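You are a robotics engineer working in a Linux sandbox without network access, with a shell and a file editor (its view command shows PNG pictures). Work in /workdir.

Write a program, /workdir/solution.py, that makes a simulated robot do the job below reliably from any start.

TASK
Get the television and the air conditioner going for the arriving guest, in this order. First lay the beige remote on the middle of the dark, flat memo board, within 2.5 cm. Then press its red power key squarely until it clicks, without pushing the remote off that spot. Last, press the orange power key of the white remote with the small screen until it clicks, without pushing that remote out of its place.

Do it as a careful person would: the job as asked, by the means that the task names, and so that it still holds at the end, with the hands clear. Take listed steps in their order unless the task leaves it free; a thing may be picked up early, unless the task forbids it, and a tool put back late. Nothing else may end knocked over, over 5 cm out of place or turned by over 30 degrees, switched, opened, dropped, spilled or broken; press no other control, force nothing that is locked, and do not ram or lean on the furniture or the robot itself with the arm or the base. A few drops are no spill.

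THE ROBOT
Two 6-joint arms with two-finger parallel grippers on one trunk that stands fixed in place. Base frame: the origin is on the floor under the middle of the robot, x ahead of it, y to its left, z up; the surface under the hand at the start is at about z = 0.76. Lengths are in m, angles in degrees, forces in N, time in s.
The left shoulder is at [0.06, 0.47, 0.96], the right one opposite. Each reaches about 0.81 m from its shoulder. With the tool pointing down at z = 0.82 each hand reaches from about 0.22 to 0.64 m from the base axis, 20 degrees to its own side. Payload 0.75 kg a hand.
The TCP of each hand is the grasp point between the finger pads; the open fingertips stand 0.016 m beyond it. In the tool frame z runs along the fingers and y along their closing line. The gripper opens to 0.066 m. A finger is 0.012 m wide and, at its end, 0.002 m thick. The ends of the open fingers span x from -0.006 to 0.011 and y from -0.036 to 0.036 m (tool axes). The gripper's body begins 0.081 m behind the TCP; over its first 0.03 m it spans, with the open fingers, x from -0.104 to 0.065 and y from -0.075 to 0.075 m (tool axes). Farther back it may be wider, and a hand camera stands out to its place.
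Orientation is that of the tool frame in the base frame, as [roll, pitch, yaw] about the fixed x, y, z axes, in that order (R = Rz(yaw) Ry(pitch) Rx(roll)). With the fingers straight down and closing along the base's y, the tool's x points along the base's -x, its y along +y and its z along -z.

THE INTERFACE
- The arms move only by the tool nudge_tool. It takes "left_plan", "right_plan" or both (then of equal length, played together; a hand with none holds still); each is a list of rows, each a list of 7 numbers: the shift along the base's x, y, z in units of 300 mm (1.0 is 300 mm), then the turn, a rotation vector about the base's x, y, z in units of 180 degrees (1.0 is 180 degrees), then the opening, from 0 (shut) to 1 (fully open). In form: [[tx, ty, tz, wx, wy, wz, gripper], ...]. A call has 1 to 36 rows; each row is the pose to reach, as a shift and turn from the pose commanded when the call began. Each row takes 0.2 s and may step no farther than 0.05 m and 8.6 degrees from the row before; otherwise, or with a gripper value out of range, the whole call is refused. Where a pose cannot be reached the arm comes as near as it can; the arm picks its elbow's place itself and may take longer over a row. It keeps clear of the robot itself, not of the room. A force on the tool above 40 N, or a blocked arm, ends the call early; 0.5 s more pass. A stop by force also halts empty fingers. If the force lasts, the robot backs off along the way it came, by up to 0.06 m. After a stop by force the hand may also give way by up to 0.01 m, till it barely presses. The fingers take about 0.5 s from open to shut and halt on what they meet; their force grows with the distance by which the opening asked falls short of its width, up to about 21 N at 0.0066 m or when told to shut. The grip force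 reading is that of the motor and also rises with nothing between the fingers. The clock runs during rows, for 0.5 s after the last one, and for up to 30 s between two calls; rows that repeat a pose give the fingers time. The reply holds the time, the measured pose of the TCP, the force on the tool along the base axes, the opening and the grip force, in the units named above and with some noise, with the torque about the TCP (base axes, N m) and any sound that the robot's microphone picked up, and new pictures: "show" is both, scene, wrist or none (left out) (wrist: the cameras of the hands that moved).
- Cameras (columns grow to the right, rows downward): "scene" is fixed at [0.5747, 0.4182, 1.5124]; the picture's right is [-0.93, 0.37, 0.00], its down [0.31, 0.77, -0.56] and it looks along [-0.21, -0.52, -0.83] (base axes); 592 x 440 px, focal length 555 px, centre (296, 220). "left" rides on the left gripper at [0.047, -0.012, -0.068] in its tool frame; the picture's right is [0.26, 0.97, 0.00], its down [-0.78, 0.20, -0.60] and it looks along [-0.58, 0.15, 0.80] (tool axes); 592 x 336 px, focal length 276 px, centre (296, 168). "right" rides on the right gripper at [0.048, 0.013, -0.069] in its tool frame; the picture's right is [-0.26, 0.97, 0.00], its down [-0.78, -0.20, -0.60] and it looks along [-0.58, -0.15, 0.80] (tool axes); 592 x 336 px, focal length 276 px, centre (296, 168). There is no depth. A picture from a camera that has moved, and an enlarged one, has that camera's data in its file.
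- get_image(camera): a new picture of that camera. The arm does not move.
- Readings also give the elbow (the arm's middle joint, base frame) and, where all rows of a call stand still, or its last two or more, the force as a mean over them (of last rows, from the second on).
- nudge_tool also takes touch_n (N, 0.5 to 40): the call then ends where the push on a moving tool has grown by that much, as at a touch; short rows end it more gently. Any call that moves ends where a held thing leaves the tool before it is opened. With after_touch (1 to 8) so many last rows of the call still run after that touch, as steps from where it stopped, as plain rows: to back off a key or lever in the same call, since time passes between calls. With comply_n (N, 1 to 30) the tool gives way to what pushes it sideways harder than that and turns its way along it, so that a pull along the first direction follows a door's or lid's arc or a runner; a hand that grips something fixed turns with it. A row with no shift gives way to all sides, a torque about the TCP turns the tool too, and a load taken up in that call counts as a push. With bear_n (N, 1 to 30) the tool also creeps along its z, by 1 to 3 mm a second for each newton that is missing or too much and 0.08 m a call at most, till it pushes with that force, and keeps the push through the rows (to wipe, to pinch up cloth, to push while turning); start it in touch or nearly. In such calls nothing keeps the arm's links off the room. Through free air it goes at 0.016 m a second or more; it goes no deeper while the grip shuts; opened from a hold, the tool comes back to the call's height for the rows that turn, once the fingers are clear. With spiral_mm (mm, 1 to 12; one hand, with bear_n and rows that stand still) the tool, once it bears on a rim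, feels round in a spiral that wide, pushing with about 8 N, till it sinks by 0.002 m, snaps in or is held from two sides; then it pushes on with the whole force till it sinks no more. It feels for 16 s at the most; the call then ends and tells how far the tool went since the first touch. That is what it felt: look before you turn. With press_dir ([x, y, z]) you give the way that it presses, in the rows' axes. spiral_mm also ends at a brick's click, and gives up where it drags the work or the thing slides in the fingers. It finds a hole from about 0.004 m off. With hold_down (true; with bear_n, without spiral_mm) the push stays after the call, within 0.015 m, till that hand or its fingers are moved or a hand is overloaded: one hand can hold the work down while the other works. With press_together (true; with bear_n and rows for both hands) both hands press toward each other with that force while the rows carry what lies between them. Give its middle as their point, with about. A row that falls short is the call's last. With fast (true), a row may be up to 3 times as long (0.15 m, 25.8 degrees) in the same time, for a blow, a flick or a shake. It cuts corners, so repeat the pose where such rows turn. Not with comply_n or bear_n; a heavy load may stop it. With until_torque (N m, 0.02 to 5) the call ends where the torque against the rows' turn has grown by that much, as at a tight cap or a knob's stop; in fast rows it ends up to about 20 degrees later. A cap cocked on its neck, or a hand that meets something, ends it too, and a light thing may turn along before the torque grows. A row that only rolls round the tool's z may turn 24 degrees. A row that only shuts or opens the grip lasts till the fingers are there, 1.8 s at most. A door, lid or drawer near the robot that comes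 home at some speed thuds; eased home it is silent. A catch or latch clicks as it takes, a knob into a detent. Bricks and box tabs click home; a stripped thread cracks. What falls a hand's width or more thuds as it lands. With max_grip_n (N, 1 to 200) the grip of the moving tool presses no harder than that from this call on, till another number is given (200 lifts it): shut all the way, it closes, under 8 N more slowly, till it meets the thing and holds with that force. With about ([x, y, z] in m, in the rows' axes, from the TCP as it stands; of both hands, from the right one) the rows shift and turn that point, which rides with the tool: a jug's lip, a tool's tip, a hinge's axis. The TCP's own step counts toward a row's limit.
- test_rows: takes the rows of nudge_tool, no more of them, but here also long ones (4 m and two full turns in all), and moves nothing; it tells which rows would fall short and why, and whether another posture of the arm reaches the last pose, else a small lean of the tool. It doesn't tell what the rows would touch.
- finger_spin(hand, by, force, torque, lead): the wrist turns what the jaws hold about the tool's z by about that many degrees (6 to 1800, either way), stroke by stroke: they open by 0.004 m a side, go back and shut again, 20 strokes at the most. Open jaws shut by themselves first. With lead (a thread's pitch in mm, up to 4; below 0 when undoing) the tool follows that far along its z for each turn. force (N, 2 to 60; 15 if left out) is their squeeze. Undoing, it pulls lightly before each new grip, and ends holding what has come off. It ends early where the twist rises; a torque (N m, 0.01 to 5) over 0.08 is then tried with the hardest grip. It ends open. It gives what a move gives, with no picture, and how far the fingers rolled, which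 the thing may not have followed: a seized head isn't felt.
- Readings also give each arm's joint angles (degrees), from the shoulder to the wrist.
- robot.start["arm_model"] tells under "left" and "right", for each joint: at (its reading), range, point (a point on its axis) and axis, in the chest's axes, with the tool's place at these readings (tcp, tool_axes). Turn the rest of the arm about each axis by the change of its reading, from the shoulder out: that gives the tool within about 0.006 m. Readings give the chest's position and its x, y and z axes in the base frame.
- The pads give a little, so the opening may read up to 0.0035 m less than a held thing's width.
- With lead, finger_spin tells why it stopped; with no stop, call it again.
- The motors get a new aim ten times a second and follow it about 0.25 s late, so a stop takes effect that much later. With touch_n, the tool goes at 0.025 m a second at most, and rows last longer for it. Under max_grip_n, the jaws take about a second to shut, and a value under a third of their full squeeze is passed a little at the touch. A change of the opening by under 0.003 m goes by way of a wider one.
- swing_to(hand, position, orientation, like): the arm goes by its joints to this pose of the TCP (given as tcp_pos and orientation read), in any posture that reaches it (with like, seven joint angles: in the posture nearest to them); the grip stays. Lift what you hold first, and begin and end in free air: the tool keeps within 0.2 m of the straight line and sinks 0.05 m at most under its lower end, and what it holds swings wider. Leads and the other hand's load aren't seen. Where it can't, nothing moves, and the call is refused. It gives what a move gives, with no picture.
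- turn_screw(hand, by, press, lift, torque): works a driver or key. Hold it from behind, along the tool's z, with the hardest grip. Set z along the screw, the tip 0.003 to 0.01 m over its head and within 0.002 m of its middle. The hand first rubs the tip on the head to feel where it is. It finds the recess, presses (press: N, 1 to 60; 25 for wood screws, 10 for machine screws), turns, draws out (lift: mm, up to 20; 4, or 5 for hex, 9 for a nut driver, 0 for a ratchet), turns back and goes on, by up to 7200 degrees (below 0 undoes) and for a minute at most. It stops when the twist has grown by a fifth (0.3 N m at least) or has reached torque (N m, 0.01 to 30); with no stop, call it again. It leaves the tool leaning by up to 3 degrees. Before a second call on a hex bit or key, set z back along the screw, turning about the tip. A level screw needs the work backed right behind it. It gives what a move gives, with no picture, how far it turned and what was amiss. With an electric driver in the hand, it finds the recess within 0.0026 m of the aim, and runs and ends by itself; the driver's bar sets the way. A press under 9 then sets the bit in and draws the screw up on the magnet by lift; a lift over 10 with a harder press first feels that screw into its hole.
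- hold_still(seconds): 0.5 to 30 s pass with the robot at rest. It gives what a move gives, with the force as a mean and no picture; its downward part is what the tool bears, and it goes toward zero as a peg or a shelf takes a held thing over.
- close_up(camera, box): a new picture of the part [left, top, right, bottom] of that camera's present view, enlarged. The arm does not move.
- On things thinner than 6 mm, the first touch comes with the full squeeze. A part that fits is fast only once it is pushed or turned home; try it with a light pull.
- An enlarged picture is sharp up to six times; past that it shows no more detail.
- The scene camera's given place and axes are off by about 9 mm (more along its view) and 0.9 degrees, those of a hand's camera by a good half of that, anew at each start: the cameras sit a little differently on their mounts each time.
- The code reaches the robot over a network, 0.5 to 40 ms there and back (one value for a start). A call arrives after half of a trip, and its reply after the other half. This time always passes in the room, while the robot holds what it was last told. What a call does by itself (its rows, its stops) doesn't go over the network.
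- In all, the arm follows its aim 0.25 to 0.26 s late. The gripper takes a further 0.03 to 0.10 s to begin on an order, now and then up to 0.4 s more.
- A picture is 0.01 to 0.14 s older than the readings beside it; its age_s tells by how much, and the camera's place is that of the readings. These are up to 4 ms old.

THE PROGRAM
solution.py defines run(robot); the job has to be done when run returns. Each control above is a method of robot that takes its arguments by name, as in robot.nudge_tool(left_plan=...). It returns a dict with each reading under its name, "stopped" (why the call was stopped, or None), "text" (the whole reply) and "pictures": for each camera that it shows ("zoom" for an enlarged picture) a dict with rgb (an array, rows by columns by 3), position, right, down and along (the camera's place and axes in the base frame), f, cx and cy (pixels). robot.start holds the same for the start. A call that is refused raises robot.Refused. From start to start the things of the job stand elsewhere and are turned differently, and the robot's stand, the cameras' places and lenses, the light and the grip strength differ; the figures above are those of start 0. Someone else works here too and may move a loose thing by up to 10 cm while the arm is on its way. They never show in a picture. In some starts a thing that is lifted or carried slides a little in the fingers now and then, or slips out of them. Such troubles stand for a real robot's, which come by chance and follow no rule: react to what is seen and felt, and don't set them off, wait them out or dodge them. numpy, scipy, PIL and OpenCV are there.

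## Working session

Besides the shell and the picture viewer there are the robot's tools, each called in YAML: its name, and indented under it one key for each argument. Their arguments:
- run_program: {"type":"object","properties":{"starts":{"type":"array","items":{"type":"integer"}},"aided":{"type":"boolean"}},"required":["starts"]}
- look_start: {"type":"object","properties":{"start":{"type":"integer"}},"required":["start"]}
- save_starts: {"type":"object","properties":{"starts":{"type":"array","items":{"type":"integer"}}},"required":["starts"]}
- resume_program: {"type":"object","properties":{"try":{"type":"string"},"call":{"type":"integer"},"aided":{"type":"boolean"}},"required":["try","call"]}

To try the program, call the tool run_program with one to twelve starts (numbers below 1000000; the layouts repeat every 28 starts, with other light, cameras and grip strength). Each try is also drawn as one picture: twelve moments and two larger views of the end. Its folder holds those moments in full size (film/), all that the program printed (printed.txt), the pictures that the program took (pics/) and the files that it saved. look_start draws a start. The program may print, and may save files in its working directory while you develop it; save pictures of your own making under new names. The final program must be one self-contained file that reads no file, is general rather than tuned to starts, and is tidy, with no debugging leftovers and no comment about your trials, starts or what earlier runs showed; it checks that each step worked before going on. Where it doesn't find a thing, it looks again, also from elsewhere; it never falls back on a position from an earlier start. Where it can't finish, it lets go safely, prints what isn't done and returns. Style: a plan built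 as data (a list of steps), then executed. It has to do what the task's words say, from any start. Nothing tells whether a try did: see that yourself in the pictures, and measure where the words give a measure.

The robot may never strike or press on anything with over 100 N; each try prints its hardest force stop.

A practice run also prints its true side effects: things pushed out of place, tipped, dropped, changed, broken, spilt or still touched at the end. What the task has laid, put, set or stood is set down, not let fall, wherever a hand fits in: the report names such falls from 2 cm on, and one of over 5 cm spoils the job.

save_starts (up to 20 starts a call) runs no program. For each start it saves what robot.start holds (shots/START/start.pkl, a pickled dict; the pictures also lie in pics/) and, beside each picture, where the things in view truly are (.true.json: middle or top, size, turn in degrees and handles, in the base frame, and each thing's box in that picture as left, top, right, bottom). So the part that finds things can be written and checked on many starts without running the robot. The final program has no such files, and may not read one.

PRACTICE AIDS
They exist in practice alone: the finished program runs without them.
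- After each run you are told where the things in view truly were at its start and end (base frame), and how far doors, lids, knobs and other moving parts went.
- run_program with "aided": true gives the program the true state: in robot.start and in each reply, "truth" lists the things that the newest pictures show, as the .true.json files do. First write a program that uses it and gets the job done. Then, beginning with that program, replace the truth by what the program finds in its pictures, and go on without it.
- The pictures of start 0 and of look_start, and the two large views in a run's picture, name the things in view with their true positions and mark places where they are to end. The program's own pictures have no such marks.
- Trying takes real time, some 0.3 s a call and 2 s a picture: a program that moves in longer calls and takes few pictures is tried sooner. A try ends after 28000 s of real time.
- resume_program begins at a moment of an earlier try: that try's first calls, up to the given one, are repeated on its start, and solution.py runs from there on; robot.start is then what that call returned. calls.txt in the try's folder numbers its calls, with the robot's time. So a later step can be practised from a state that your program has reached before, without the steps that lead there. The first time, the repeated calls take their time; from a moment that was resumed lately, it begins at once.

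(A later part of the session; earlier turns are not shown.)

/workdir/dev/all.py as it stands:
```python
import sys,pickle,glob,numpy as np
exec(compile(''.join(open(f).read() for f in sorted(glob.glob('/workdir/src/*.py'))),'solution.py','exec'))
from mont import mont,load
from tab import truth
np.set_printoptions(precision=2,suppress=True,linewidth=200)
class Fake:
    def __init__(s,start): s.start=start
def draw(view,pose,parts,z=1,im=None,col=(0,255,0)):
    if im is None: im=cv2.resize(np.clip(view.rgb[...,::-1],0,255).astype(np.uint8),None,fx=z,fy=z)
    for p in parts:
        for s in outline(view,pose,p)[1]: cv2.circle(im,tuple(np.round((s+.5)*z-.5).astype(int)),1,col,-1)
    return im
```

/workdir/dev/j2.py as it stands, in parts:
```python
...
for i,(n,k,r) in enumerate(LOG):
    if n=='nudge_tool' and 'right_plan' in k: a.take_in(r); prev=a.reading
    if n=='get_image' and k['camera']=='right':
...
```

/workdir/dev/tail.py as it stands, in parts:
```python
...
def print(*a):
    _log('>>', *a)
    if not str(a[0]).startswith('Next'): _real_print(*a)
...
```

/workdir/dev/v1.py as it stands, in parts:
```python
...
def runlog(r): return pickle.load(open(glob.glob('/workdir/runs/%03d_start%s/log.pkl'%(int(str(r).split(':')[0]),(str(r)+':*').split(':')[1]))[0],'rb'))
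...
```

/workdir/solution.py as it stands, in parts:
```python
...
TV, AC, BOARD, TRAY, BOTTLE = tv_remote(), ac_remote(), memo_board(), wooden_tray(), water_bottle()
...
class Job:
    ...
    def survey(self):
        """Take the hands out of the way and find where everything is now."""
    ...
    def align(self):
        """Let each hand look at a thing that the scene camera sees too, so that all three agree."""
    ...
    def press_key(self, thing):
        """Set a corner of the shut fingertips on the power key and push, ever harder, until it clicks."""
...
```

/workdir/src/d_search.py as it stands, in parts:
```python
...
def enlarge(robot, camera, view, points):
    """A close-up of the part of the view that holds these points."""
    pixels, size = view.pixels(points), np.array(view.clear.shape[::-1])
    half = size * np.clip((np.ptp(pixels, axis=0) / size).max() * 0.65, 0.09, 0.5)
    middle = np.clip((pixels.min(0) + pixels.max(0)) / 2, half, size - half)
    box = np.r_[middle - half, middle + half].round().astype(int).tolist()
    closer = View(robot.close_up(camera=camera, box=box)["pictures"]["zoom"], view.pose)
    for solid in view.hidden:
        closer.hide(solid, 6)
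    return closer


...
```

```bash
cd /workdir && ls runs; ls runs/009_start23; cut -c1-220 runs/009_start23/log.txt | sed -n '60,175p'
```

```text
003_start0
004_start3
005_start6
006_start6
007_start6
008_start23
008_start3
009_start16
009_start23
009_start24
calls.txt
film
film.png
log.pkl
log.txt
pics
printed.txt
solution.py
[47 75]     steer [-1.  -2.6 -0.8] [ 513.4 -203.4  774.4]
[48 76]   rise [ 518.4 -195.7  814. ]
[49 78]   glide err [ 0.2  4.1  2.4  0.4 -0.8  0.3] F [-3.9 -3.2 -9.2]
[50 84]   travel right err [-3.9  1.8  6.1 -0.  -2.3  0.2] F [8.5 3.5 8.1]
[52 84]     fit beige remote OK 0.72/434
[53 84]     fit white remote OK 0.89/612
[54 84]     fit memo board OK 0.98/126
[54 84] SURVEY 4s  beige [ 525.3 -148.8  760. ] -3 (err [-16.7   4.2]) memo  [492.3  10.9 760. ] 91 (err [-18.7   3.9]) white [466.  161.4 760. ] -10 (err [-20.    4.4]) gap 163.0 6
[54 84] >> Next: lay the beige remote on the middle of the memo board
[54 84] CARRY 2s right cost 16 along -20 lean 21 roll -6 -> [492.3  10.9] yaw 91 lift 26 last True
[55 91]   jaws right 0.05 0.05
[57 98]   travel right err [1.4 1.3 1.3 0.4 0.1 0.2] F [-13.4 -11.2   2.3]
[58 98]     fit beige remote OK 1.00/208
[58 98]   anchor right [-0.  -8.7  8.3 -7.4 -1.1 -2.6] shift [-19.3   2.7   0.3] bias [ 3.5  1.  -2.7]
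[59 100]   glide err [ 0.3 -1.  -1.3 -0.2 -0.   0.1] F [-15.7 -16.5   1.9]
[60 100]     fit beige remote OK 1.00/227
[60 100]   anchor right [ 0.8  0.3  1.9 -0.5  0.2 -0.1] shift [-20.4   1.8  -1.7] bias [ 4.   0.8 -2.6]
[61 101]   glide err [-0.8  0.2 -0.1  0.  -0.  -0. ] F [-16.  -14.    3.5]
[62 101]     fit beige remote OK 0.98/240
[62 101]   anchor right [-0.7  0.2  0.  -0.2  0.1 -0. ] shift [-19.8   1.4  -1.8] bias [ 4.2  0.6 -2.6]
[62 101]  approached right beige remote slant 21 joints [ 42.2  57.3  58.2 -25.2  57.7  53.3]
[63 102]     steer [ 4.1  3.7 -2.3] [ 509.5 -144.5  792.9]
[63 102]   lineup [0.4 0.8 0. ] h 20.8 of 19
[64 102]     fit beige remote OK 0.98/242
[64 102]   anchor right [ 0.6 -0.2 -0.1 -0.1 -0.   0.1] shift [-20.5   1.6  -1.6] bias [ 4.3  0.7 -2.6]
[65 104]   bear 3.4 [ 505.9 -142.5  805.4] F [-17.  -16.1   3.2]
[66 105]   bear 0.5 [ 506.2 -142.2  804.9] F [-4.4 -3.6  4.8]
[67 106]   bear 5.5 [ 505.1 -143.1  799.4] F [-9.3 -7.6  4. ]
[68 107]   bear 3.6 [ 504.5 -143.9  795.8] F [-10.   -8.2   3.5]
[69 108]   bear 1.9 [ 504.1 -144.4  793.9] F [-1.2 -0.1  4.5]
[70 110]   bear 3.8 [ 503.6 -144.6  790.1] F [-0.3  0.4  4.2]
[71 111]   bear 4.6 [ 502.3 -145.4  785.5] F [-8.5 -6.2  3.8]
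[72 112]   bear 1.9 [ 502.1 -146.   783.6] F [-0.5  0.3  4.3]
[73 114]   jaws right 0 0.038
[74 114]     fit beige remote OK 0.90/243
[74 114]   hold [-0.2 -0.4  0.2 -0.1  0.2 -0.1] 0.038
[75 116]   rise [ 505.9 -143.   801.7]
[76 117]   glide err [-1.3 -1.1 -2.3 -0.2  0.4 -0.1] F [ 7.3  5.8 -9.3]
[77 117]     fit beige remote OK 0.91/243
[77 117]   hold [ 0.  0. -0. -0. -0. -0.] 0.038
[80 124]     fit beige remote OK 0.91/243
[80 124]   hold [-0.1 -0.   0.2  0.   0.   0. ] 0.038
[80 124]     fit memo board OK 1.00/30
[80 124]   anchor right [-1.8  0.4 -6.5  0.6 -1.   0.6] shift [-18.    1.7   5.2] bias [ 3.7  1.7 -3.3]
[81 127]    HEARD/STOP None stopped in row 7 (right hand): the force on the tool passed its limit at 40 N (the readings are from after the stop); the commanded pose is now the measured one
[83 129]   bear 5.3 [490.2 -14.  794.8] F [3.8 3.8 4. ]
[84 130]   bear 2.5 [490.  -14.5 792.3] F [-13.4 -13.8   3.6]
[85 131]   bear 0.1 [490.  -14.5 792.2] F [-8.6 -8.2  6.8]
[86 133]   bear 0.1 [490.3 -14.3 792.1] F [-24.1 -21.1   7.5]
[87 134]   bear 0.1 [491.1 -13.2 792. ] F [-23.8 -21.8  10.6]
[89 137]   jaws right 0.06 0.0596
[89 137] >> Setback: the right arm was stopped: stopped in row 7 (right hand): the force on the tool passed its limit at 40 N (the readings are from after the stop); the commanded pose is now the measured one
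[90 138]    HEARD/STOP None stopped in row 5 (right hand): the force on the tool passed its limit at 40 N (the readings are from after the stop); the commanded pose is now the measured one
[90 138] >> Setback: the right arm was stopped: stopped in row 5 (right hand): the force on the tool passed its limit at 40 N (the readings are from after the stop); the commanded pose is now the measured one
[91 140]    HEARD/STOP None stopped in row 5 (right hand): the force on the tool passed its limit at 40 N (the readings are from after the stop); the commanded pose is now the measured one
[91 140] >> Setback: the right arm was stopped: stopped in row 5 (right hand): the force on the tool passed its limit at 40 N (the readings are from after the stop); the commanded pose is now the measured one
[92 142]   rise [500.8  -3.2 863.8]
[93 144]   glide err [-1.7 -0.8  0.6  0.3  0.   0.2] F [22.5 21.2 -0.7]
[94 150]   travel right err [-5.2 -2.7 -1.3  0.5 -3.1 -0.9] F [9.5 2.2 6.9]
[96 150]     fit beige remote OK 0.66/407
[97 150]     fit white remote OK 0.89/612
[98 150]     fit memo board OK 0.99/125
[98 150] SURVEY 5s  beige [492.8  11.6 768. ] 91 (err [-18.2   4.6]) memo  [492.4  11.  760. ] 91 (err [-18.6   4. ]) white [466.  161.4 760. ] -10 (err [-20.    4.4]) gap 0.7 6
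[98 150] >> Next: press the red power key of the beige remote
[99 157]   jaws left 0 0.0
[101 164]   travel left err [ 0.6  1.   3.  -0.1 -0.2 -0. ] F [ 5.3 -3.8  6.7]
[102 164]     fit beige remote OK 0.99/294
[102 164]   anchor left [-0.6 -3.   3.4 -1.  -0.1  0.1] shift [-16.   12.6   0.1] bias [ 1.9  3.3 -2.1]
[103 166]   glide err [-0.9 -1.2 -1.3 -0.   0.3 -0.1] F [ 5.2 -4.1  6.9]
[104 166]     fit beige remote OK 1.00/339
[104 166]   anchor left [-0.1 -0.4  0.1 -0.   0.3 -0.1] shift [-16.4  13.    0.1] bias [ 1.9  3.  -2. ]
[105 167]   glide err [-1.8  0.5 -1.5 -0.1  0.3  0.1] F [-21.3  17.9   2.1]
[106 167]     fit beige remote OK 1.00/351
[106 167]   anchor left [ 0.1  0.  -0.1 -0.   0.2 -0.1] shift [-16.7  12.9   0.4] bias [ 2.   2.8 -1.9]
[106 167]  approached left beige remote slant 10 joints [-41.8  65.1  37.5   0.1  64.    1.1]
[107 169]     steer [ 5.1 -3.2 -6.4] [508.3  71.5 807.8]
[108 170]     steer [-1.9  0.3 -3.6] [507.1  72.2 805.2]
[109 171]     steer [-0.9 -0.3 -2.1] [506.4  71.1 805. ]
[110 172]     steer [-0.3  0.7 -2. ] [505.4  72.  801.8]
[110 172]   lineup [ 0.5 -0.   0. ] h 16.1 of 16
[111 172]     fit beige remote OK 1.00/363
[111 172]   anchor left [-0.3 -0.1  0.3 -0.   0.2 -0. ] shift [-16.6  13.    0.1] bias [ 2.   2.7 -1.9]
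[112 174]   bear 1.9 [507.4  70.  816.6] F [-4.7  5.7  3.5]
[113 175]   bear 4.6 [505.9  71.  812. ] F [-22.2  21.3   0.7]
[114 176]   bear 0.2 [506.2  70.7 811.8] F [-2.5  1.9  4.3]
[115 177]   bear 5.5 [505.1  71.7 806.3] F [-23.4  20.5   1.3]
[116 178]   bear 0.2 [505.3  71.5 806.1] F [-3.2  2.7  4. ]
[117 179]   bear 1.8 [504.7  71.9 804.3] F [-14.2  12.5   2.8]
[118 180]    HEARD/STOP click None
[118 180]   bear 1.4 [504.7  72.  802.9] F [-11.1  10.1   5.2]
[119 182]   rise [509.1  67.4 829.2]
[120 183]   rise [512.3  65.1 853.4]
[121 185]   glide err [-0.3 -0.9 -2.  -0.2 -0.2  0.1] F [-2.9  3.2 -8.6]
[122 190]   travel left err [-5.5 -1.2  3.4 -0.2 -2.3  0.9] F [ 7.9 -2.1  7.1]
[124 190]     fit beige remote OK 0.65/407
[125 190]     fit white remote OK 0.90/612
[126 190]     fit memo board OK 0.99/125
[126 190] SURVEY 5s  beige [492.7  11.8 768. ] 91 (err [-18.3   4.8]) memo  [492.4  11.  760. ] 91 (err [-18.6   4. ]) white [466.  161.4 760. ] -10 (err [-20.    4.4]) gap 0.8 6
[126 190] >> Next: press the orange power key of the white remote
[126 190]   jaws left 0 0.0
[128 202]   travel left err [ 2.4 -2.6  6.3 -0.8 -0.7  0.3] F [1.1 0.4 6.4]
[129 202]     fit white remote OK 0.98/319
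[129 202]   anchor left [ 1.4  1.4  1.5  0.6  0.4 -0.8] shift [-18.7  12.3  -1.7] bias [ 1.4  2.3 -1.1]
[130 204]   glide err [-2.1  3.5 -3.9  0.7  0.6 -0.3] F [-11.7   9.1   2.2]
[131 204]     fit white remote OK 0.97/259
[131 204]   anchor left [-0.4  0.3  0.   0.2 -0.  -0.1] shift [-18.3  12.3  -1.7] bias [ 1.2  2.3 -0.9]
[132 206]   glide err [-0.7  0.4 -0.3 -0.1  0.1 -0.1] F [-12.7  11.6   3. ]
[133 206]     fit white remote OK 0.97/253
[133 206]   anchor left [-0.5  0.2 -0.  -0.1  0.1  0.1] shift [-17.9  12.   -1.7] bias [ 1.3  2.2 -1. ]
[133 206]  approached left white remote slant 10 joints [-40.5  44.6  77.    3.4  46.1 -13.4]
[134 207]     steer [ 4.3 -3.5 -7. ] [438.7 153.  800.5]
[135 208]     steer [ 0.2  0.4 -2.9] [440.  152.7 799.2]
[136 209]     steer [-1.   0.8 -2.1] [440.4 152.2 799. ]
[137 210]     steer [-1.4  1.2 -2. ] [439.4 153.2 797.3]
[137 210]   lineup [-0.4  0.3  0. ] h 17.6 of 16
[138 210]     fit white remote OK 0.92/262
```

```bash
cd /workdir && cut -c1-220 runs/009_start16/log.txt | tail -60; cat dev/v1.py; cat dev/j1.py
```

```text
[74 118]     steer [-1.1  0.9 -2.2] [465.3  48.2 803.7]
[75 120]     steer [ 0.   0.2 -1.2] [465.3  48.1 803.6]
[75 120]   lineup [0.3 0.1 0. ] h 17.9 of 16
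[76 120]     fit beige remote OK 0.98/359
[76 120]   anchor left [-0.2 -0.   0.1 -0.1  0.2 -0.1] shift [-17.3  -3.5   4.9] bias [-2.3 -1.4 -3.3]
[77 121]   bear 3.2 [467.2  46.4 817.5] F [-5.7  6.5  4.1]
[78 122]   bear 1.2 [467.7  45.6 816.3] F [ 5.  -4.7  3.6]
[79 123]   bear 2.8 [467.5  46.  813.5] F [-7.6  6.3  4. ]
[80 124]   bear 3.1 [466.9  46.5 810.4] F [-7.2  6.6  4.2]
[81 125]   bear 2.9 [466.6  47.1 807.5] F [-7.6  6.6  3.9]
[82 126]   bear 1.9 [466.   47.6 805.6] F [-8.7  7.9  3.2]
[83 127]   bear 1.4 [466.   47.8 804.2] F [-4.7  4.   4.6]
[84 128]    HEARD/STOP click None
[84 128]   bear 1.3 [465.8  47.8 802.9] F [-21.4  21.7   5.2]
[85 130]   rise [469.7  43.5 825. ]
[86 131]   rise [471.   40.6 846.4]
[87 133]   glide err [-1.4  1.1  0.6 -0.1 -0.3  0.1] F [ 0.6 -0.1 -8.4]
[88 138]   travel left err [-3.3  1.8  8.6 -0.6 -2.3  0.2] F [ 9.3 -1.8  8. ]
[90 138]     fit beige remote OK 0.93/430
[91 138]     fit white remote OK 0.87/552
[92 138]     fit memo board OK 0.99/119
[92 138] SURVEY 5s  beige [418.8   4.6 768. ] 57 (err [-12.2   2.6]) memo  [415.1   1.3 760. ] 17 (err [-12.9   2.3]) white [624.  115.9 760. ] -149 (err [-11.    1.9]) gap 4.9 4
[92 138] >> Next: press the orange power key of the white remote
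[92 138]   jaws left 0 0.0
[94 150]   travel left err [ 2.1 -0.1  1.7 -0.5 -0.3  0.1] F [-15.7   8.6   2.3]
[95 150]     fit white remote OK 0.82/165
[95 150]   anchor left [-5.8 -6.9 -1.3 -1.6  1.  -0.5] shift [-14.1  -0.3   7.5] bias [-0.7 -2.4 -2.9]
[96 152]   glide err [ 0.9  1.1 -2.   0.6  0.1  0.3] F [-25.9  15.2   1.2]
[97 152]     fit white remote OK 0.91/286
[97 152]   anchor left [-0.3 -0.1  0.8  0.2  0.6 -0.1] shift [-14.6   0.2   6.6] bias [-0.9 -2.9 -2.8]
[98 153]   glide err [ 0.5 -1.5  0.7 -0.4 -0.2 -0. ] F [-29.4  17.2   3. ]
[99 153]     fit white remote OK 0.90/315
[99 153]   anchor left [ 0.2 -0.1 -0.1 -0.   0.  -0.1] shift [-14.9   0.4   6.7] bias [-0.9 -2.9 -2.7]
[99 153]  approached left white remote slant 34 joints [-29.   70.4  33.9   0.3  44.5  -2.2]
[100 154]     steer [ 3.5 -0.8 -7. ] [647.5 135.9 801.6]
[101 156]     steer [ 1.1  1.2 -3.5] [648.4 136.5 798.9]
[102 157]     steer [ 0.2  0.8 -1.9] [650.  137.3 799.3]
[103 158]     steer [-1.2  0.1 -2.2] [649.8 136.5 799.2]
[104 159]     steer [-1.1  0.8 -2.1] [647.7 137.3 795.8]
[104 159]   lineup [0.8 0.2 0. ] h 16.1 of 16
[105 159]     fit white remote OK 0.95/328
[105 159]   anchor left [ 0.  -0.  -0.3 -0.  -0.  -0. ] shift [-14.9   0.4   7. ] bias [-0.9 -2.9 -2.7]
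[106 160]   bear 2.3 [643.4 139.3 810.6] F [-2.2  1.9  4.4]
[107 161]   bear 3.6 [642.8 138.7 807. ] F [-8.   6.   3.9]
[108 162]   bear 0.9 [642.6 138.8 806.1] F [ 7.8 -3.6  4.2]
[109 163]   bear 2.2 [641.  139.  803.9] F [ 6.9 -3.6  4.9]
[110 164]   bear 1.7 [640.8 139.1 802.2] F [ 5.  -2.9  5.9]
[111 166]   bear 3.3 [639.9 140.7 798.9] F [-18.8  11.4   4. ]
[112 167]   bear 0.4 [639.8 140.8 798.5] F [-3.3  3.2  6.2]
[113 168]    HEARD/STOP click, click None
[113 168]   bear 1.4 [639.7 140.7 797.1] F [-23.5  12.3   7.7]
[114 170]   rise [644.8 137.5 825.7]
[115 171]   rise [648.2 136.  846.9]
[116 173]   glide err [-0.6 -0.3  2.5 -0.2 -0.2 -0.1] F [ 25.7 -14.7  -1.9]
[117 178]   travel left err [-8.2 -0.3  6.7 -0.  -2.6  0.8] F [ 8.2 -2.6  7. ]
[119 178]     fit beige remote OK 0.93/430
[120 178]     fit white remote OK 0.87/552
[121 178]     fit memo board OK 0.98/119
[121 178] SURVEY 5s  beige [418.8   4.6 768. ] 57 (err [-12.2   2.6]) memo  [415.1   1.3 760. ] 17 (err [-12.9   2.3]) white [624.4 115.5 760. ] -149 (err [-10.6   1.5]) gap 5.0 4
[121 178] >> Done: the beige remote lies on the memo board and both power keys have clicked.
from all import *
TH={t.name:t for t in (TV,AC,BOARD)}
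def runlog(r): return pickle.load(open(glob.glob('/workdir/runs/%03d_start%s/log.pkl'%(int(str(r).split(':')[0]),(str(r)+':*').split(':')[1]))[0],'rb'))
def ev_view(LOG,e):
    pic=list(LOG[e['call']][2]['pictures'].values())[0]; v=View(pic,e['pose'])
    for h in e['hidden']: v.hide(h,4)
    return v
if __name__=='__main__':
    LOG,EV=runlog(sys.argv[1]); ims=[]
    for e in EV:
        if 'thing' in e and str(e['call']) in sys.argv[2:]:
            v=ev_view(LOG,e); im=draw(v,e['guesses'][len(e['guesses'])//2],TH[e['thing']].parts[:1],col=(255,0,0)); draw(v,e['fit'],TH[e['thing']].parts,im=im); cv2.putText(im,str(e['call']),(5,20),0,.7,(0,255,255),2); ims.append(im)
    cv2.imwrite('m1.png',mont(ims,min(len(ims),3)))
from v1 import *
LOG,EV=runlog(sys.argv[1]); side=sys.argv[2]; a=Arm(Fake(LOG[0][2]),side); cmd=a.pose_at(a.aim); prev=None
a0,a1=map(int,sys.argv[3:5])
for i,(n,k,r) in enumerate(LOG):
    if n=='nudge_tool' and side+'_plan' in k:
        cmd=adjusted(cmd,np.array(k[side+'_plan'][-1][:6])*np.repeat([.3,np.pi],3)); a.take_in(r); q=a.joints/DEG; aim=a.joints_for(cmd)/DEG
        if a0<=i<=a1: print(i,len(k[side+'_plan']),'daim',(aim-prev[1])[:5],'dq',(q-prev[0])[:5],'off',(aim-q)[:5],'dp',(a.pose[:3,3]-prev[2])*1e3,r.get('heard') or '')
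        prev=q,aim,a.pose[:3,3]
```

```bash
cd /workdir/dev && python3 - <<'E'
from v1 import *
LOG,EV=runlog('9:16')
n,k,r=LOG[113]
print(k); print(r['text'][:1500]); print([ (kk) for kk in r.keys()])
for t in LOG[121][2].get('truth',[]): print(t)
E
python3 j1.py 9:16 left 104 116; python3 j1.py 9:23 right 74 94
```

```text
{'left_plan': [[-0.00178204670221227, 0.000989912740694173, -0.008339958853192572, 0.0005682225857851413, 0.0010229176204065455, -1.1039640628918341e-17, 0.0], [-0.00178204670221227, 0.000989912740694173, -0.008339958853192572, 0.0005682225857851413, 0.0010229176204065455, -1.1039640628918341e-17, 0.0], [-0.00178204670221227, 0.000989912740694173, -0.008339958853192572, 0.0005682225857851413, 0.0010229176204065455, -1.1039640628918341e-17, 0.0]], 'show': 'none'}
clock: 167.8
left_tcp_pos: [0.6546, 0.1403, 0.7901]
left_orientation: [-178.9, 30.3, 153.1]
left_wrist_force: [-23.5, 12.3, 7.7]
left_mean force: [-21.98, 11.77, 6.68]
left_wrist_torque: [-0.01, -0.22, -0.01]
left_gripper_width: 0.0
left_gripper_force: 25.4
left_joint angles: [29.0, 61.7, 0.0, 45.2, 0.0, 42.9, 1.8]
left_elbow: [0.3143, 0.3295, 1.0518]
right_tcp_pos: [0.1851, -0.4692, 1.0898]
right_orientation: [179.8, 2.4, 179.3]
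right_wrist_force: [1.2, -0.4, 0.4]
right_mean force: [0.53, 0.09, 0.39]
right_wrist_torque: [0.0, 0.0, -0.02]
right_gripper_width: 0.0599
right_gripper_force: 0.0
right_joint angles: [0.2, -45.7, 0.0, 120.8, 0.1, 102.6, 0.9]
right_elbow: [-0.1137, -0.4698, 1.2114]
left joints allow a turn about the tool's z of: [170.0, -170.0]
chest position: [-0.0002, 0.0001, 0.9602]
chest axes: [[1.0, 0.0, 0.0001], [0.0, 1.0, 0.0], [-0.0001, 0.0, 1.0]]
heard: click, click
['stopped', 'text', 'clock', 'left_tcp_pos', 'left_orientation', 'left_wrist_force', 'left_mean force', 'left_wrist_torque', 'left_gripper_width', 'left_gripper_force', 'left_joint angles', 'left_elbow', 'right_tcp_pos', 'right_orientation', 'right_wrist_force', 'right_mean force', 'right_wrist_torque', 'right_gripper_width', 'right_gripper_force', 'right_joint angles', 'right_elbow', "left joints allow a turn about the tool's z of", 'chest position', 'chest axes', 'heard', 'truth', 'pictures']
{'name': 'TV remote', 'centre': [0.431, 0.002, 0.775], 'size': [0.038, 0.146, 0.016], 'yaw': 147.0, 'tilt': 0, 'foot_top_z': [0.767, 0.783]}
{'name': 'memo board', 'centre': [0.428, -0.001, 0.764], 'size': [0.11, 0.172, 0.008], 'yaw': -73.0, 'tilt': 0, 'foot_top_z': [0.76, 0.767]}
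{'name': 'TV power key', 'centre': [0.474, 0.049, 0.784], 'handles': [[0.474, 0.049, 0.785]], 'moves': 'slides', 'axis': [0.0, 0.0, -1.0], 'now': -0.0, 'shut_open': [0.0, 0.002]}
{'name': 'air conditioner power key', 'centre': [0.656, 0.137, 0.778], 'handles': [[0.656, 0.137, 0.78]], 'moves': 'slides', 'axis': [0.0, 0.0, -1.0], 'now': -0.0, 'shut_open': [0.0, 0.002]}
{'name': 'air conditioner remote', 'centre': [0.635, 0.114, 0.769], 'size': [0.043, 0.156, 0.018], 'yaw': 121.0, 'tilt': 0, 'foot_top_z': [0.76, 0.778]}
{'name': 'lid', 'centre': [0.345, 0.29, 0.931], 'size': [0.03, 0.03, 0.015], 'yaw': 85.0, 'tilt': 0, 'foot_top_z': [0.923, 0.938]}
{'name': 'water bottle', 'centre': [0.35, 0.36, 0.847], 'size': [0.056, 0.056, 0.175], 'yaw': 100.0, 'tilt': 0, 'foot_top_z': [0.76, 0.935]}
{'name': 'lid', 'centre': [0.35, 0.22, 0.931], 'size': [0.03, 0.03, 0.015], 'yaw': 70.0, 'tilt': 0, 'foot_top_z': [0.923, 0.938]}
{'name': 'water bottle', 'centre': [0.345, 0.29, 0.847], 'size': [0.056, 0.056, 0.175], 'yaw': 85.0, 'tilt': 0, 'foot_top_z': [0.76, 0.935]}
{'name': 'water bottle', 'centre': [0.35, 0.22, 0.847], 'size': [0.056, 0.056, 0.175], 'yaw': 70.0, 'tilt': 0, 'foot_top_z': [0.76, 0.935]}
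{'name': 'wooden tray', 'centre': [0.46, -0.415, 0.791], 'size': [0.42, 0.28, 0.062], 'yaw': 90.0, 'tilt': 0, 'foot_top_z': [0.76, 0.822], 'handles': [[0.46, -0.619, 0.816], [0.46, -0.21, 0.816]]}
104 3 daim [ 0.01  0.13 -0.    0.    0.28] dq [-0.    0.21 -0.   -0.1   0.49] off [-0.18 -0.95  0.74  0.75 -0.24] dp [-1.9  0.7 -3.4] 
106 3 daim [0.   0.21 0.   0.   0.  ] dq [-0.05  0.13  0.08  0.03  0.09] off [-0.13 -0.87  0.66  0.73 -0.33] dp [-1.1  0.  -2.3] 
107 3 daim [ 0.    0.21 -0.   -0.    0.  ] dq [-0.13  0.42 -0.2   0.31 -0.01] off [-0.   -1.08  0.86  0.42 -0.32] dp [-0.6 -0.6 -3.6] 
108 3 daim [0.   0.21 0.   0.   0.  ] dq [-0.   -0.07  0.35  0.01 -0.38] off [ 0.   -0.8   0.51  0.42  0.07] dp [-0.2  0.1 -0.9] 
109 3 daim [ 0.    0.21  0.   -0.   -0.  ] dq [-0.01 -0.05  0.43 -0.22 -0.09] off [ 0.01 -0.55  0.08  0.64  0.16] dp [-1.6  0.2 -2.2] 
110 3 daim [ 0.    0.21 -0.    0.    0.  ] dq [ 0.    0.17 -0.04 -0.01 -0.03] off [ 0.01 -0.51  0.12  0.64  0.19] dp [-0.2  0.1 -1.7] 
111 3 daim [ 0.    0.21  0.    0.   -0.  ] dq [-0.02  0.22  0.02  0.5   0.27] off [ 0.02 -0.52  0.1   0.14 -0.08] dp [-0.9  1.6 -3.3] 
112 3 daim [ 0.    0.21  0.   -0.   -0.  ] dq [ 0.02 -0.01  0.09 -0.09 -0.09] off [ 0.   -0.31  0.01  0.23  0.01] dp [-0.1  0.1 -0.4] 
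113 3 daim [ 0.    0.21  0.   -0.    0.  ] dq [ 0.06  0.2  -0.15 -0.34  0.04] off [-0.05 -0.29  0.15  0.57 -0.04] dp [-0.1 -0.1 -1.4] click, click
114 6 daim [ 0.   -5.36  0.   -0.    0.  ] dq [-0.06 -2.64  0.52  0.16 -0.38] off [ 0.01 -3.01 -0.37  0.41  0.34] dp [ 5.1 -3.2 28.6] 
115 4 daim [-0.   -2.09  0.    0.   -0.  ] dq [ 0.04 -1.74 -0.11 -0.04  0.25] off [-0.03 -3.36 -0.26  0.45  0.09] dp [ 3.4 -1.5 21.2] 
116 9 daim [  0.08 -14.83  15.97  -0.05   1.16] dq [  0.06 -15.24  15.64  -0.17   0.89] off [-0.01 -2.95  0.07  0.56  0.36] dp [-38.1  21.4  66.3] 
75 5 daim [ 0.   -4.47  0.   -0.   -0.  ] dq [ 0.03 -1.87  0.01  0.14  0.15] off [ 0.04 -2.96 -0.17 -0.31  0.36] dp [ 3.2  3.6 18.1] 
76 3 daim [ 0.44 -0.77 -0.07  0.43  2.39] dq [ 0.18 -0.6   0.04  0.17  2.32] off [ 0.3  -3.12 -0.28 -0.05  0.43] dp [-4.9 -4.   4.9] 
78 24 daim [  0.2    6.98 -10.28  25.98  -6.13] dq [  0.55   4.79 -10.38  25.96  -5.47] off [-0.06 -0.92 -0.17 -0.03 -0.22] dp [-13.5  96.2  -2.1] 
79 9 daim [  0.3   11.5  -22.96   8.19  14.95] dq [ -0.01  11.8  -23.47   8.22  15.33] off [ 0.25 -1.22  0.33 -0.06 -0.6 ] dp [ 0.9 37.2 -0.6] 
81 7 daim [ 0.17 -4.17  5.68 -0.02 -5.6 ] dq [ 0.03 -0.79  2.1   0.2  -2.48] off [ 0.4  -4.6   3.91 -0.28 -3.72] dp [ 1.   1.5 -1.7] 
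82 4 daim [-0.    1.34  0.11  0.01 -0.05] dq [ 0.01  0.65  0.34 -0.28 -0.66] off [ 0.39 -3.91  3.68  0.01 -3.12] dp [-0.2 -1.4 -8.9] 
83 3 daim [-0.    0.34  0.03  0.   -0.01] dq [-0.03  0.52 -0.07  0.29  0.1 ] off [ 0.42 -4.09  3.78 -0.28 -3.23] dp [-1.5 -0.6 -5.3] 
84 3 daim [-0.    0.34  0.03  0.   -0.01] dq [-0.    0.36 -0.28 -0.08  0.18] off [ 0.42 -4.1   4.09 -0.2  -3.43] dp [-0.2 -0.5 -2.5] 
85 3 daim [-0.    0.34  0.03  0.   -0.01] dq [ 0.    0.01  0.    0.   -0.01] off [ 0.42 -3.77  4.11 -0.2  -3.43] dp [ 0.   0.  -0.1] 
86 3 daim [-0.    0.34  0.03  0.   -0.01] dq [-0.01  0.18 -0.34  0.02  0.18] off [ 0.44 -3.6   4.48 -0.21 -3.62] dp [ 0.3  0.2 -0.1] 
87 3 daim [-0.    0.34  0.03  0.   -0.01] dq [ 0.03  0.59 -1.16 -0.05  0.56] off [ 0.41 -3.84  5.67 -0.16 -4.19] dp [ 0.8  1.1 -0.1] 
88 4 daim [-0.02 -1.45 -1.82  0.18  0.99] dq [-0.01 -0.02  0.06  0.1  -0.09] off [ 0.4  -5.27  3.8  -0.08 -3.12] dp [0.  0.2 0. ] 
89 6 daim [0. 0. 0. 0. 0.] dq [-0.02 -0.06  0.21  0.08 -0.06] off [ 0.41 -5.21  3.59 -0.16 -3.05] dp [-0.4 -0.3 -0.5] 
90 5 daim [ 0.   -3.46 -0.31 -0.03  0.14] dq [-0.02 -2.52  0.52  0.19 -0.55] off [ 0.43 -6.15  2.76 -0.38 -2.36] dp [ 4.8  4.8 25.7] 
91 5 daim [ 0.   -2.96 -1.02 -0.06  0.46] dq [-0.   -1.93 -0.68  0.04  0.4 ] off [ 0.44 -7.18  2.42 -0.48 -2.3 ] dp [ 4.2  4.2 25.7] 
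92 5 daim [ 0.   -2.56 -1.73 -0.08  0.78] dq [ 0.05 -2.25  0.71 -0.18  0.04] off [ 0.39 -7.49 -0.03 -0.38 -1.55] dp [ 1.1  1.1 20.9] 
93 8 daim [-1.35 -6.82  0.7   0.35  8.16] dq [-1.27 -8.99  4.67  0.53  5.81] off [ 0.3  -5.32 -4.   -0.56  0.8 ] dp [-10.1 -24.4  64.7] 
94 24 daim [-32.42 -88.58  73.54 -14.4   36.08] dq [-44.05 -95.45  80.68  -8.97  29.91] off [ 11.93   1.54 -11.14  -5.99   6.98] dp [-323.7 -443.3  162.5] 
```

```bash
cd /workdir/dev && python3 - <<'E'
from v1 import *
LOG,EV=runlog('9:23')
for i in range(74,94):
    n,k,r=LOG[i]
    if n=='nudge_tool':
        print(i,len(k['right_plan']),np.round(np.array(k['right_plan'][-1])[:6]*np.repeat([300,180],3),1),r['right_joint angles'],r['right_wrist_force'],r['right_wrist_torque'],r['right_tcp_pos'],r['stopped'] and 'STOP')
E
cat /workdir/runs/009_start23/printed.txt
```

```text
75 5 [ 8.6  7.8 44.2  3.  -3.3  0. ] [42.1, 47.3, 0.0, 68.9, -25.4, 56.0, 52.9] [11.1, 10.4, -7.3] [-0.09, 0.18, -0.1] [0.5264, -0.1446, 0.8033] None
76 3 [-6.6 -1.2  6.5 -0.7  0.9 -1.1] [42.3, 46.8, 0.0, 68.9, -25.2, 58.3, 53.1] [7.3, 5.8, -9.3] [0.13, -0.18, 0.2] [0.5215, -0.1486, 0.8082] None
78 24 [-14.2  91.3 -22.9  -3.8   5.5  70.6] [42.8, 51.5, 0.0, 58.6, 0.8, 52.8, -29.5] [-21.9, -18.4, 1.4] [0.15, -0.29, 0.02] [0.508, -0.0524, 0.8061] None
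79 9 [-1.5 39.4  0.3 -0.4  1.7 23.7] [42.8, 63.4, 0.0, 35.0, 8.9, 68.2, -54.8] [-7.4, -7.1, 2.9] [-0.32, 0.15, 0.02] [0.5089, -0.0152, 0.8055] None
81 7 [ 3.4  4.1 17.3  2.4 -3.6  1.1] [42.8, 62.6, 0.0, 37.1, 9.1, 65.7, -56.3] [-24.6, -22.2, 0.8] [0.13, -0.29, 0.04] [0.5099, -0.0137, 0.8038] STOP
82 4 [ -2.5  -2.3 -15.7  -1.    1.   -0. ] [42.8, 63.2, 0.0, 37.4, 8.8, 65.1, -56.1] [5.2, 3.3, 4.2] [-0.22, 0.38, 0.07] [0.5097, -0.0151, 0.7949] None
83 3 [-0.7 -0.6 -4.  -0.2  0.3 -0. ] [42.8, 63.7, 0.0, 37.5, 9.1, 65.1, -56.1] [3.8, 3.8, 4.0] [-0.37, 0.25, 0.03] [0.5082, -0.0157, 0.7896] None
84 3 [-0.7 -0.7 -4.  -0.2  0.3  0. ] [42.8, 64.1, 0.0, 37.1, 9.0, 65.3, -56.1] [-13.4, -13.8, 3.6] [0.29, -0.14, -0.08] [0.508, -0.0162, 0.7871] None
85 3 [-0.7 -0.7 -4.  -0.2  0.3 -0. ] [42.8, 64.1, 0.0, 37.2, 9.0, 65.3, -56.1] [-8.6, -8.2, 6.8] [-0.05, 0.17, 0.0] [0.508, -0.0162, 0.787] None
86 3 [-0.7 -0.7 -4.  -0.2  0.3 -0. ] [42.8, 64.2, 0.0, 36.9, 9.0, 65.4, -56.1] [-24.1, -21.1, 7.5] [0.26, -0.3, -0.05] [0.5083, -0.016, 0.7869] None
87 3 [-0.8 -0.7 -4.  -0.2  0.3 -0. ] [42.8, 64.7, 0.0, 35.9, 9.0, 65.9, -56.1] [-23.8, -21.8, 10.6] [0.32, -0.45, -0.08] [0.5091, -0.0149, 0.7868] None
88 4 [ 5.7  6.  26.6  1.7 -1.5  0.1] [42.8, 64.8, 0.0, 35.8, 9.1, 65.9, -56.1] [10.6, 10.4, -1.7] [0.01, -0.11, -0.02] [0.5091, -0.0147, 0.7868] None
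89 6 [0. 0. 0. 0. 0. 0.] [42.8, 64.7, 0.0, 36.0, 9.1, 65.8, -56.1] [18.8, 17.9, -0.7] [-0.27, 0.17, 0.05] [0.5087, -0.015, 0.7863] None
90 5 [ 5.6  5.2 41.1  2.5 -2.7 -0. ] [42.8, 62.3, 0.0, 36.4, 9.3, 65.4, -56.3] [20.2, 17.1, 1.2] [-0.35, 0.25, 0.03] [0.5135, -0.0102, 0.812] STOP
91 5 [ 4.3  4.  40.2  2.4 -2.6  0. ] [42.8, 60.2, 0.0, 36.0, 9.4, 65.5, -56.4] [16.6, 16.4, 1.9] [-0.35, 0.22, 0.04] [0.5177, -0.006, 0.8377] STOP
92 5 [ 3.1  2.9 40.2  2.4 -2.6 -0. ] [42.8, 58.2, 0.0, 36.3, 9.2, 65.9, -56.4] [1.0, 1.1, -6.7] [0.3, -0.23, -0.01] [0.5188, -0.0049, 0.8586] None
93 8 [-12.4 -28.4  59.8  -1.2   1.5   0. ] [41.5, 49.0, 0.0, 41.3, 9.8, 71.5, -57.0] [22.5, 21.2, -0.7] [0.15, -0.34, -0.1] [0.5087, -0.0293, 0.9233] None
Setback: the right arm was stopped: stopped in row 7 (right hand): the force on the tool passed its limit at 40 N (the readings are from after the stop); the commanded pose is now the measured one
Setback: the right arm was stopped: stopped in row 5 (right hand): the force on the tool passed its limit at 40 N (the readings are from after the stop); the commanded pose is now the measured one
Setback: the right arm was stopped: stopped in row 5 (right hand): the force on the tool passed its limit at 40 N (the readings are from after the stop); the commanded pose is now the measured one
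Done: the beige remote lies on the memo board and both power keys have clicked.
```

```bash
cd /workdir/dev && python3 - <<'E'
from v1 import *
LOG,EV=runlog('9:16')
ims=[]
sc=[i for i,(n,k,r) in enumerate(LOG) if n=='get_image' and k['camera']=='scene']
print(sc)
a=LOG[sc[-3]][2]['pictures']['scene']['rgb']; b=LOG[sc[-1]][2]['pictures']['scene']['rgb']
za=LOG[sc[-3]+2][2]['pictures']['zoom']['rgb']; zb=LOG[sc[-1]+2][2]['pictures']['zoom']['rgb']
d=np.clip(np.abs(a.astype(int)-b)*4,0,255).astype(np.uint8)
top=np.hstack([a,b,d]); 
w=LOG[105][2]['pictures']['left']['rgb']
bot=np.hstack([cv2.resize(x,(592,440)) for x in (za,zb,w)])
cv2.imwrite('m1.png',np.vstack([top,bot])[...,::-1])
E
```

```text
[3, 18, 60, 89, 118]
```

View /workdir/dev/m1.png

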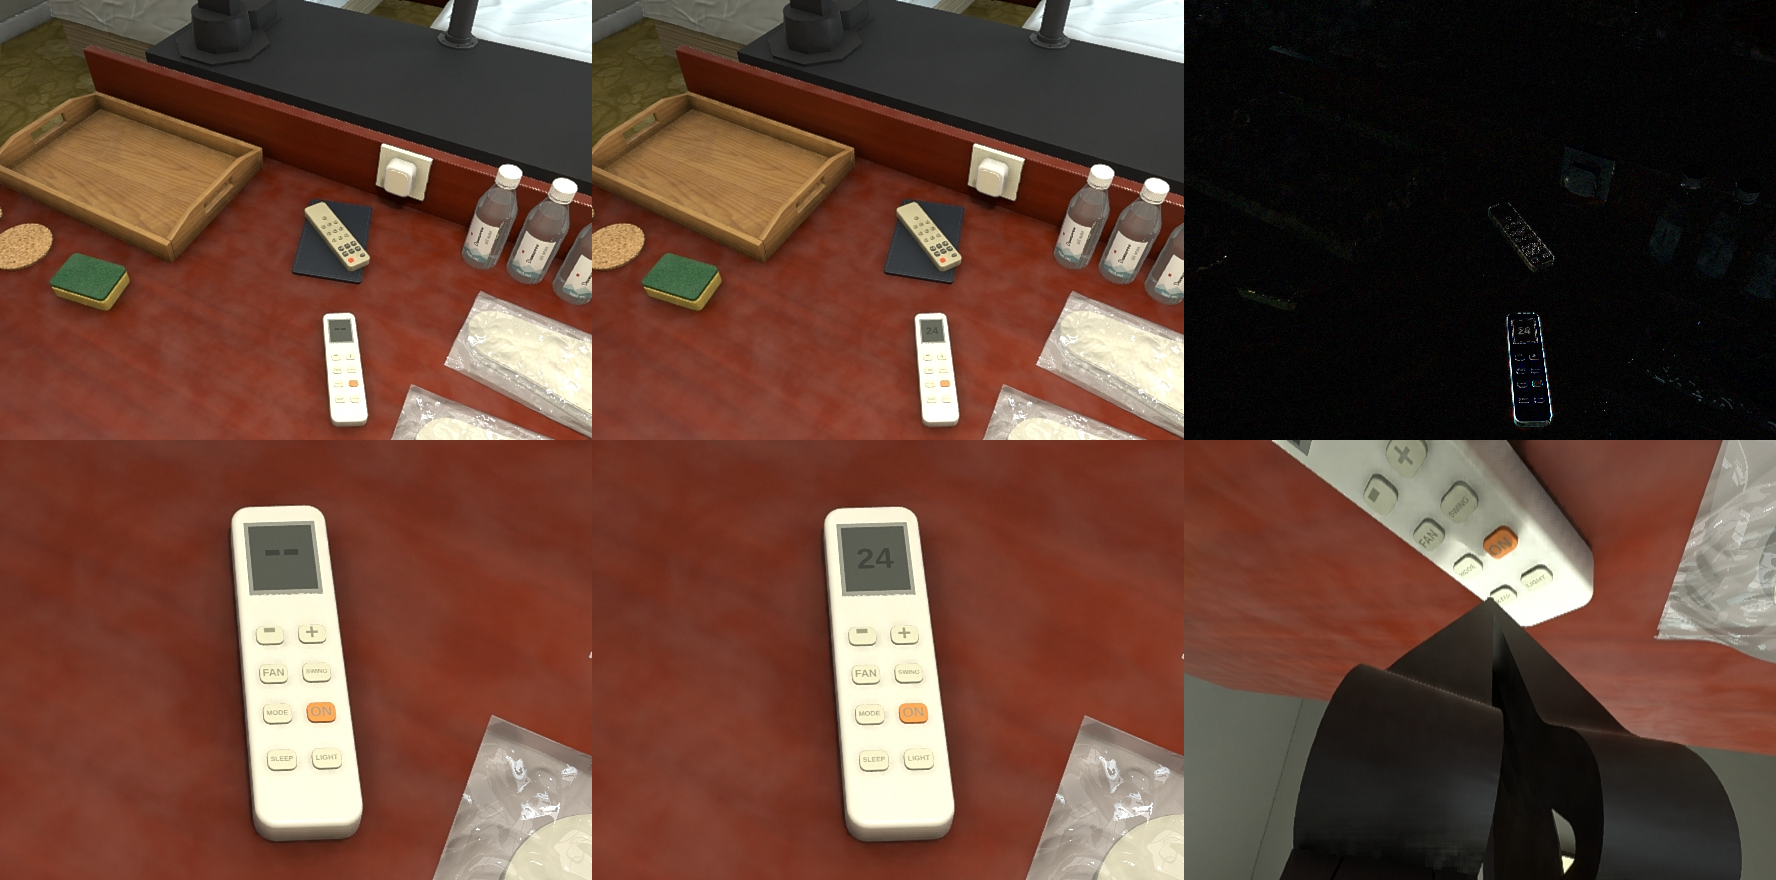

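```bash
cd /workdir && cat > dev/tail_press.py <<'E'

def _run(robot):
    job = Job(robot); job.survey(); job.align()
    for i in range(4):
        job.survey()
        job.clicked = set()
        try: job.press_key(AC)
        except Setback as e: print(e)
    job.survey()
E
cat src/*.py dev/tail.py dev/tail_press.py > solution.py && python3 -c "import solution"; rm -rf __pycache__
```

```text
(no output)
```

run_program:
  starts: [16]
  aided: true

```text
start 16: the program ran to its end; ended at 184 s after 130 calls; force stops 0; side effects: none; picture: runs/010_start16/film.png
truly, at the start (base frame, m): TV remote middle [0.579, -0.153, 0.768], turned 90.0 degrees; memo board middle [0.428, -0.001, 0.764], turned -73.0 degrees; air conditioner power key middle [0.656, 0.138, 0.778], slid to -0.0 (shut 0.0, open 0.002); air conditioner remote middle [0.635, 0.114, 0.769], turned 121.0 degrees; lid middle [0.35, 0.22, 0.931], turned 70.0 degrees; lid middle [0.345, 0.29, 0.931], turned 85.0 degrees; night light middle [0.315, 0.06, 0.835], turned 90.0 degrees; water bottle middle [0.35, 0.22, 0.847], turned 70.0 degrees; lid middle [0.35, 0.36, 0.931], turned 100.0 degrees; water bottle middle [0.345, 0.29, 0.847], turned 85.0 degrees; water bottle middle [0.35, 0.36, 0.847], turned 100.0 degrees; wooden tray middle [0.46, -0.415, 0.791], turned 90.0 degrees; last channel key middle [0.615, -0.153, 0.776], slid to -0.0 (shut 0.0, open 0.002); volume down key middle [0.615, -0.142, 0.776], slid to -0.0 (shut 0.0, open 0.002); channel up key middle [0.627, -0.165, 0.776], slid to -0.0 (shut 0.0, open 0.002); TV menu key middle [0.627, -0.153, 0.776], slid to -0.0 (shut 0.0, open 0.002)
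truly, at the end (base frame, m): TV remote middle [0.579, -0.153, 0.768], turned 90.0 degrees; memo board middle [0.428, -0.001, 0.764], turned -73.0 degrees; TV power key middle [0.642, -0.164, 0.776], slid to -0.0 (shut 0.0, open 0.002); air conditioner power key middle [0.655, 0.138, 0.778], slid to -0.0 (shut 0.0, open 0.002); air conditioner remote middle [0.634, 0.114, 0.769], turned 121.0 degrees; lid middle [0.345, 0.29, 0.931], turned 85.0 degrees; water bottle middle [0.35, 0.36, 0.847], turned 100.0 degrees; lid middle [0.35, 0.22, 0.931], turned 70.0 degrees; water bottle middle [0.345, 0.29, 0.847], turned 85.0 degrees; water bottle middle [0.35, 0.22, 0.847], turned 70.0 degrees; wooden tray middle [0.46, -0.415, 0.791], turned 90.0 degrees
truly, parts that move: air conditioner power key slides from 0 (shut) to 2 (open) mm: -0 at the start, -0 to 1.5 on the way, -0 at the end; last channel key slides from 0 (shut) to 2 (open) mm: -0 at the start, -0 to -0 on the way, -0 at the end; volume down key slides from 0 (shut) to 2 (open) mm: -0 at the start, -0 to -0 on the way, -0 at the end; channel up key slides from 0 (shut) to 2 (open) mm: -0 at the start, -0 to -0 on the way, -0 at the end; TV menu key slides from 0 (shut) to 2 (open) mm: -0 at the start, -0 to -0 on the way, -0 at the end; warmer key slides from 0 (shut) to 2 (open) mm: -0 at the start, -0 to -0 on the way, -0 at the end; cooler key slides from 0 (shut) to 2 (open) mm: -0 at the start, -0 to -0 on the way, -0 at the end; TV power key slides from 0 (shut) to 2 (open) mm: -0 at the start, -0 to -0 on the way, -0 at the end
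```

```bash
cd /workdir/dev && grep -E "HEARD|Setback|approached" ../runs/010_start16/log.txt | cut -c1-160; python3 - <<'E'
from v1 import *
LOG,EV=runlog('10:16')
es=[e for e in EV if e.get('thing')=='white remote' and LOG[e['call']][0]=='close_up' and e['ok']]
ims=[]
for e in es:
    im=LOG[e['call']][2]['pictures']['zoom']['rgb'][:,150:450,::-1].copy(); cv2.putText(im,str(e['call']),(5,20),0,.7,(0,255,255),2); ims.append(im)
cv2.imwrite('m1.png',np.hstack(ims))
E
```

```text
[29 50]  approached left white remote slant 35 joints [-26.2  71.   33.5 -14.8  45.5   5.9]
[42 64]    HEARD/STOP click None
[57 87]  approached left white remote slant 35 joints [-29.3  69.   37.2   0.5  40.9  15.3]
[71 102]    HEARD/STOP click None
[86 126]  approached left white remote slant 34 joints [-29.   70.7  33.3   1.   45.1  -2.5]
[96 136]    HEARD/STOP click None
[111 160]  approached left white remote slant 35 joints [-28.9  69.4  36.1  -0.3  42.2  16.6]
[122 171]    HEARD/STOP click None
```

View /workdir/dev/m1.png

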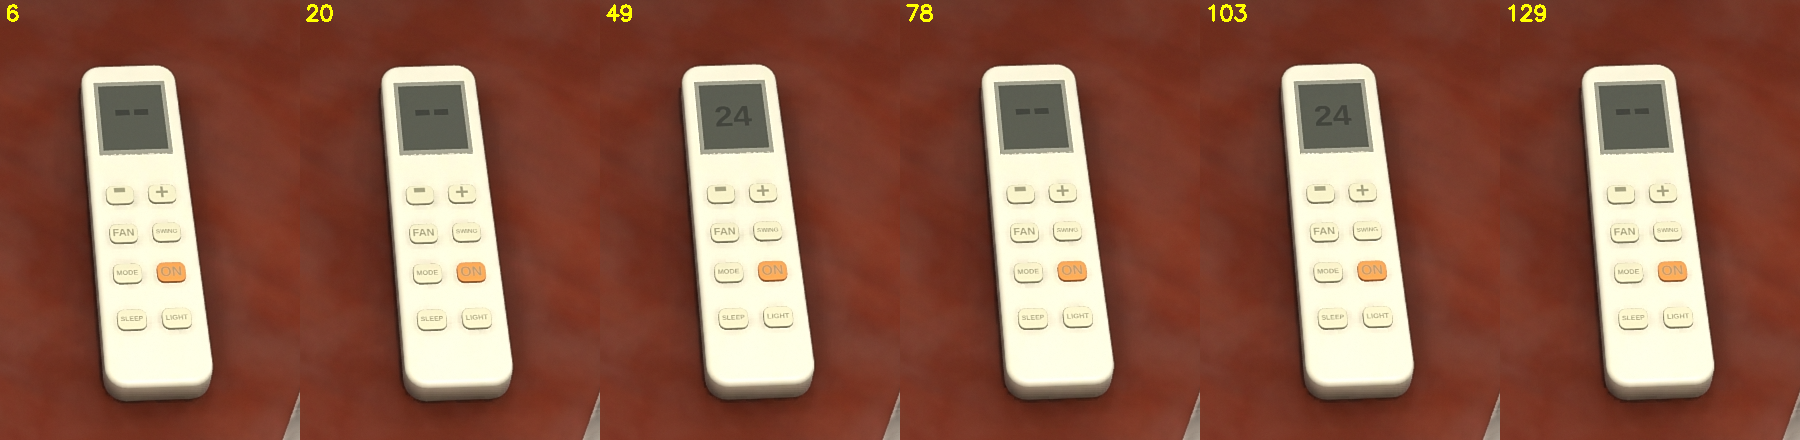

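```bash
cd /workdir/dev && for r in ../runs/00[6789]*; do echo $r; grep -E "HEARD|Next: press" $r/log.txt | cut -c1-110; done; python3 - <<'E'
from v1 import *
ims=[]
for r in ('7:6','8:3','9:23','9:24','9:16'):
    LOG,EV=runlog(r)
    es=[e for e in EV if e.get('thing')=='white remote' and LOG[e['call']][0]=='close_up' and e['ok']]
    for e in (es[0],es[-1]):
        im=cv2.resize(LOG[e['call']][2]['pictures']['zoom']['rgb'][:,:,::-1],(355,264),interpolation=cv2.INTER_AREA); cv2.putText(im,r+' '+str(e['call']),(5,20),0,.7,(0,255,255),2); ims.append(im)
cv2.imwrite('m1.png',np.vstack([np.hstack(ims[0::2]),np.hstack(ims[1::2])]))
E
```

```text
../runs/006_start6
../runs/007_start6
[130 217] >> Next: press the red power key of the beige remote
[151 248]    HEARD/STOP click None
[161 260] >> Next: press the orange power key of the white remote
[186 294]    HEARD/STOP click None
[187 297]    HEARD/STOP click None
../runs/008_start23
../runs/008_start3
[65 99] >> Next: press the red power key of the beige remote
[85 129]    HEARD/STOP click None
[93 139] >> Next: press the orange power key of the white remote
[115 171]    HEARD/STOP click None
../runs/009_start16
[63 97] >> Next: press the red power key of the beige remote
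[84 128]    HEARD/STOP click None
[92 138] >> Next: press the orange power key of the white remote
[113 168]    HEARD/STOP click, click None
../runs/009_start23
[81 127]    HEARD/STOP None stopped in row 7 (right hand): the force on the tool passed its limit at 40 N (the
[90 138]    HEARD/STOP None stopped in row 5 (right hand): the force on the tool passed its limit at 40 N (the
[91 140]    HEARD/STOP None stopped in row 5 (right hand): the force on the tool passed its limit at 40 N (the
[98 150] >> Next: press the red power key of the beige remote
[118 180]    HEARD/STOP click None
[126 190] >> Next: press the orange power key of the white remote
[146 220]    HEARD/STOP click None
../runs/009_start24
[84 131] >> Next: press the red power key of the beige remote
[103 162]    HEARD/STOP click None
[112 174] >> Next: press the orange power key of the white remote
[131 202]    HEARD/STOP click Nonegrep: ../runs/006_start6/log.txt: No such file or directory
```

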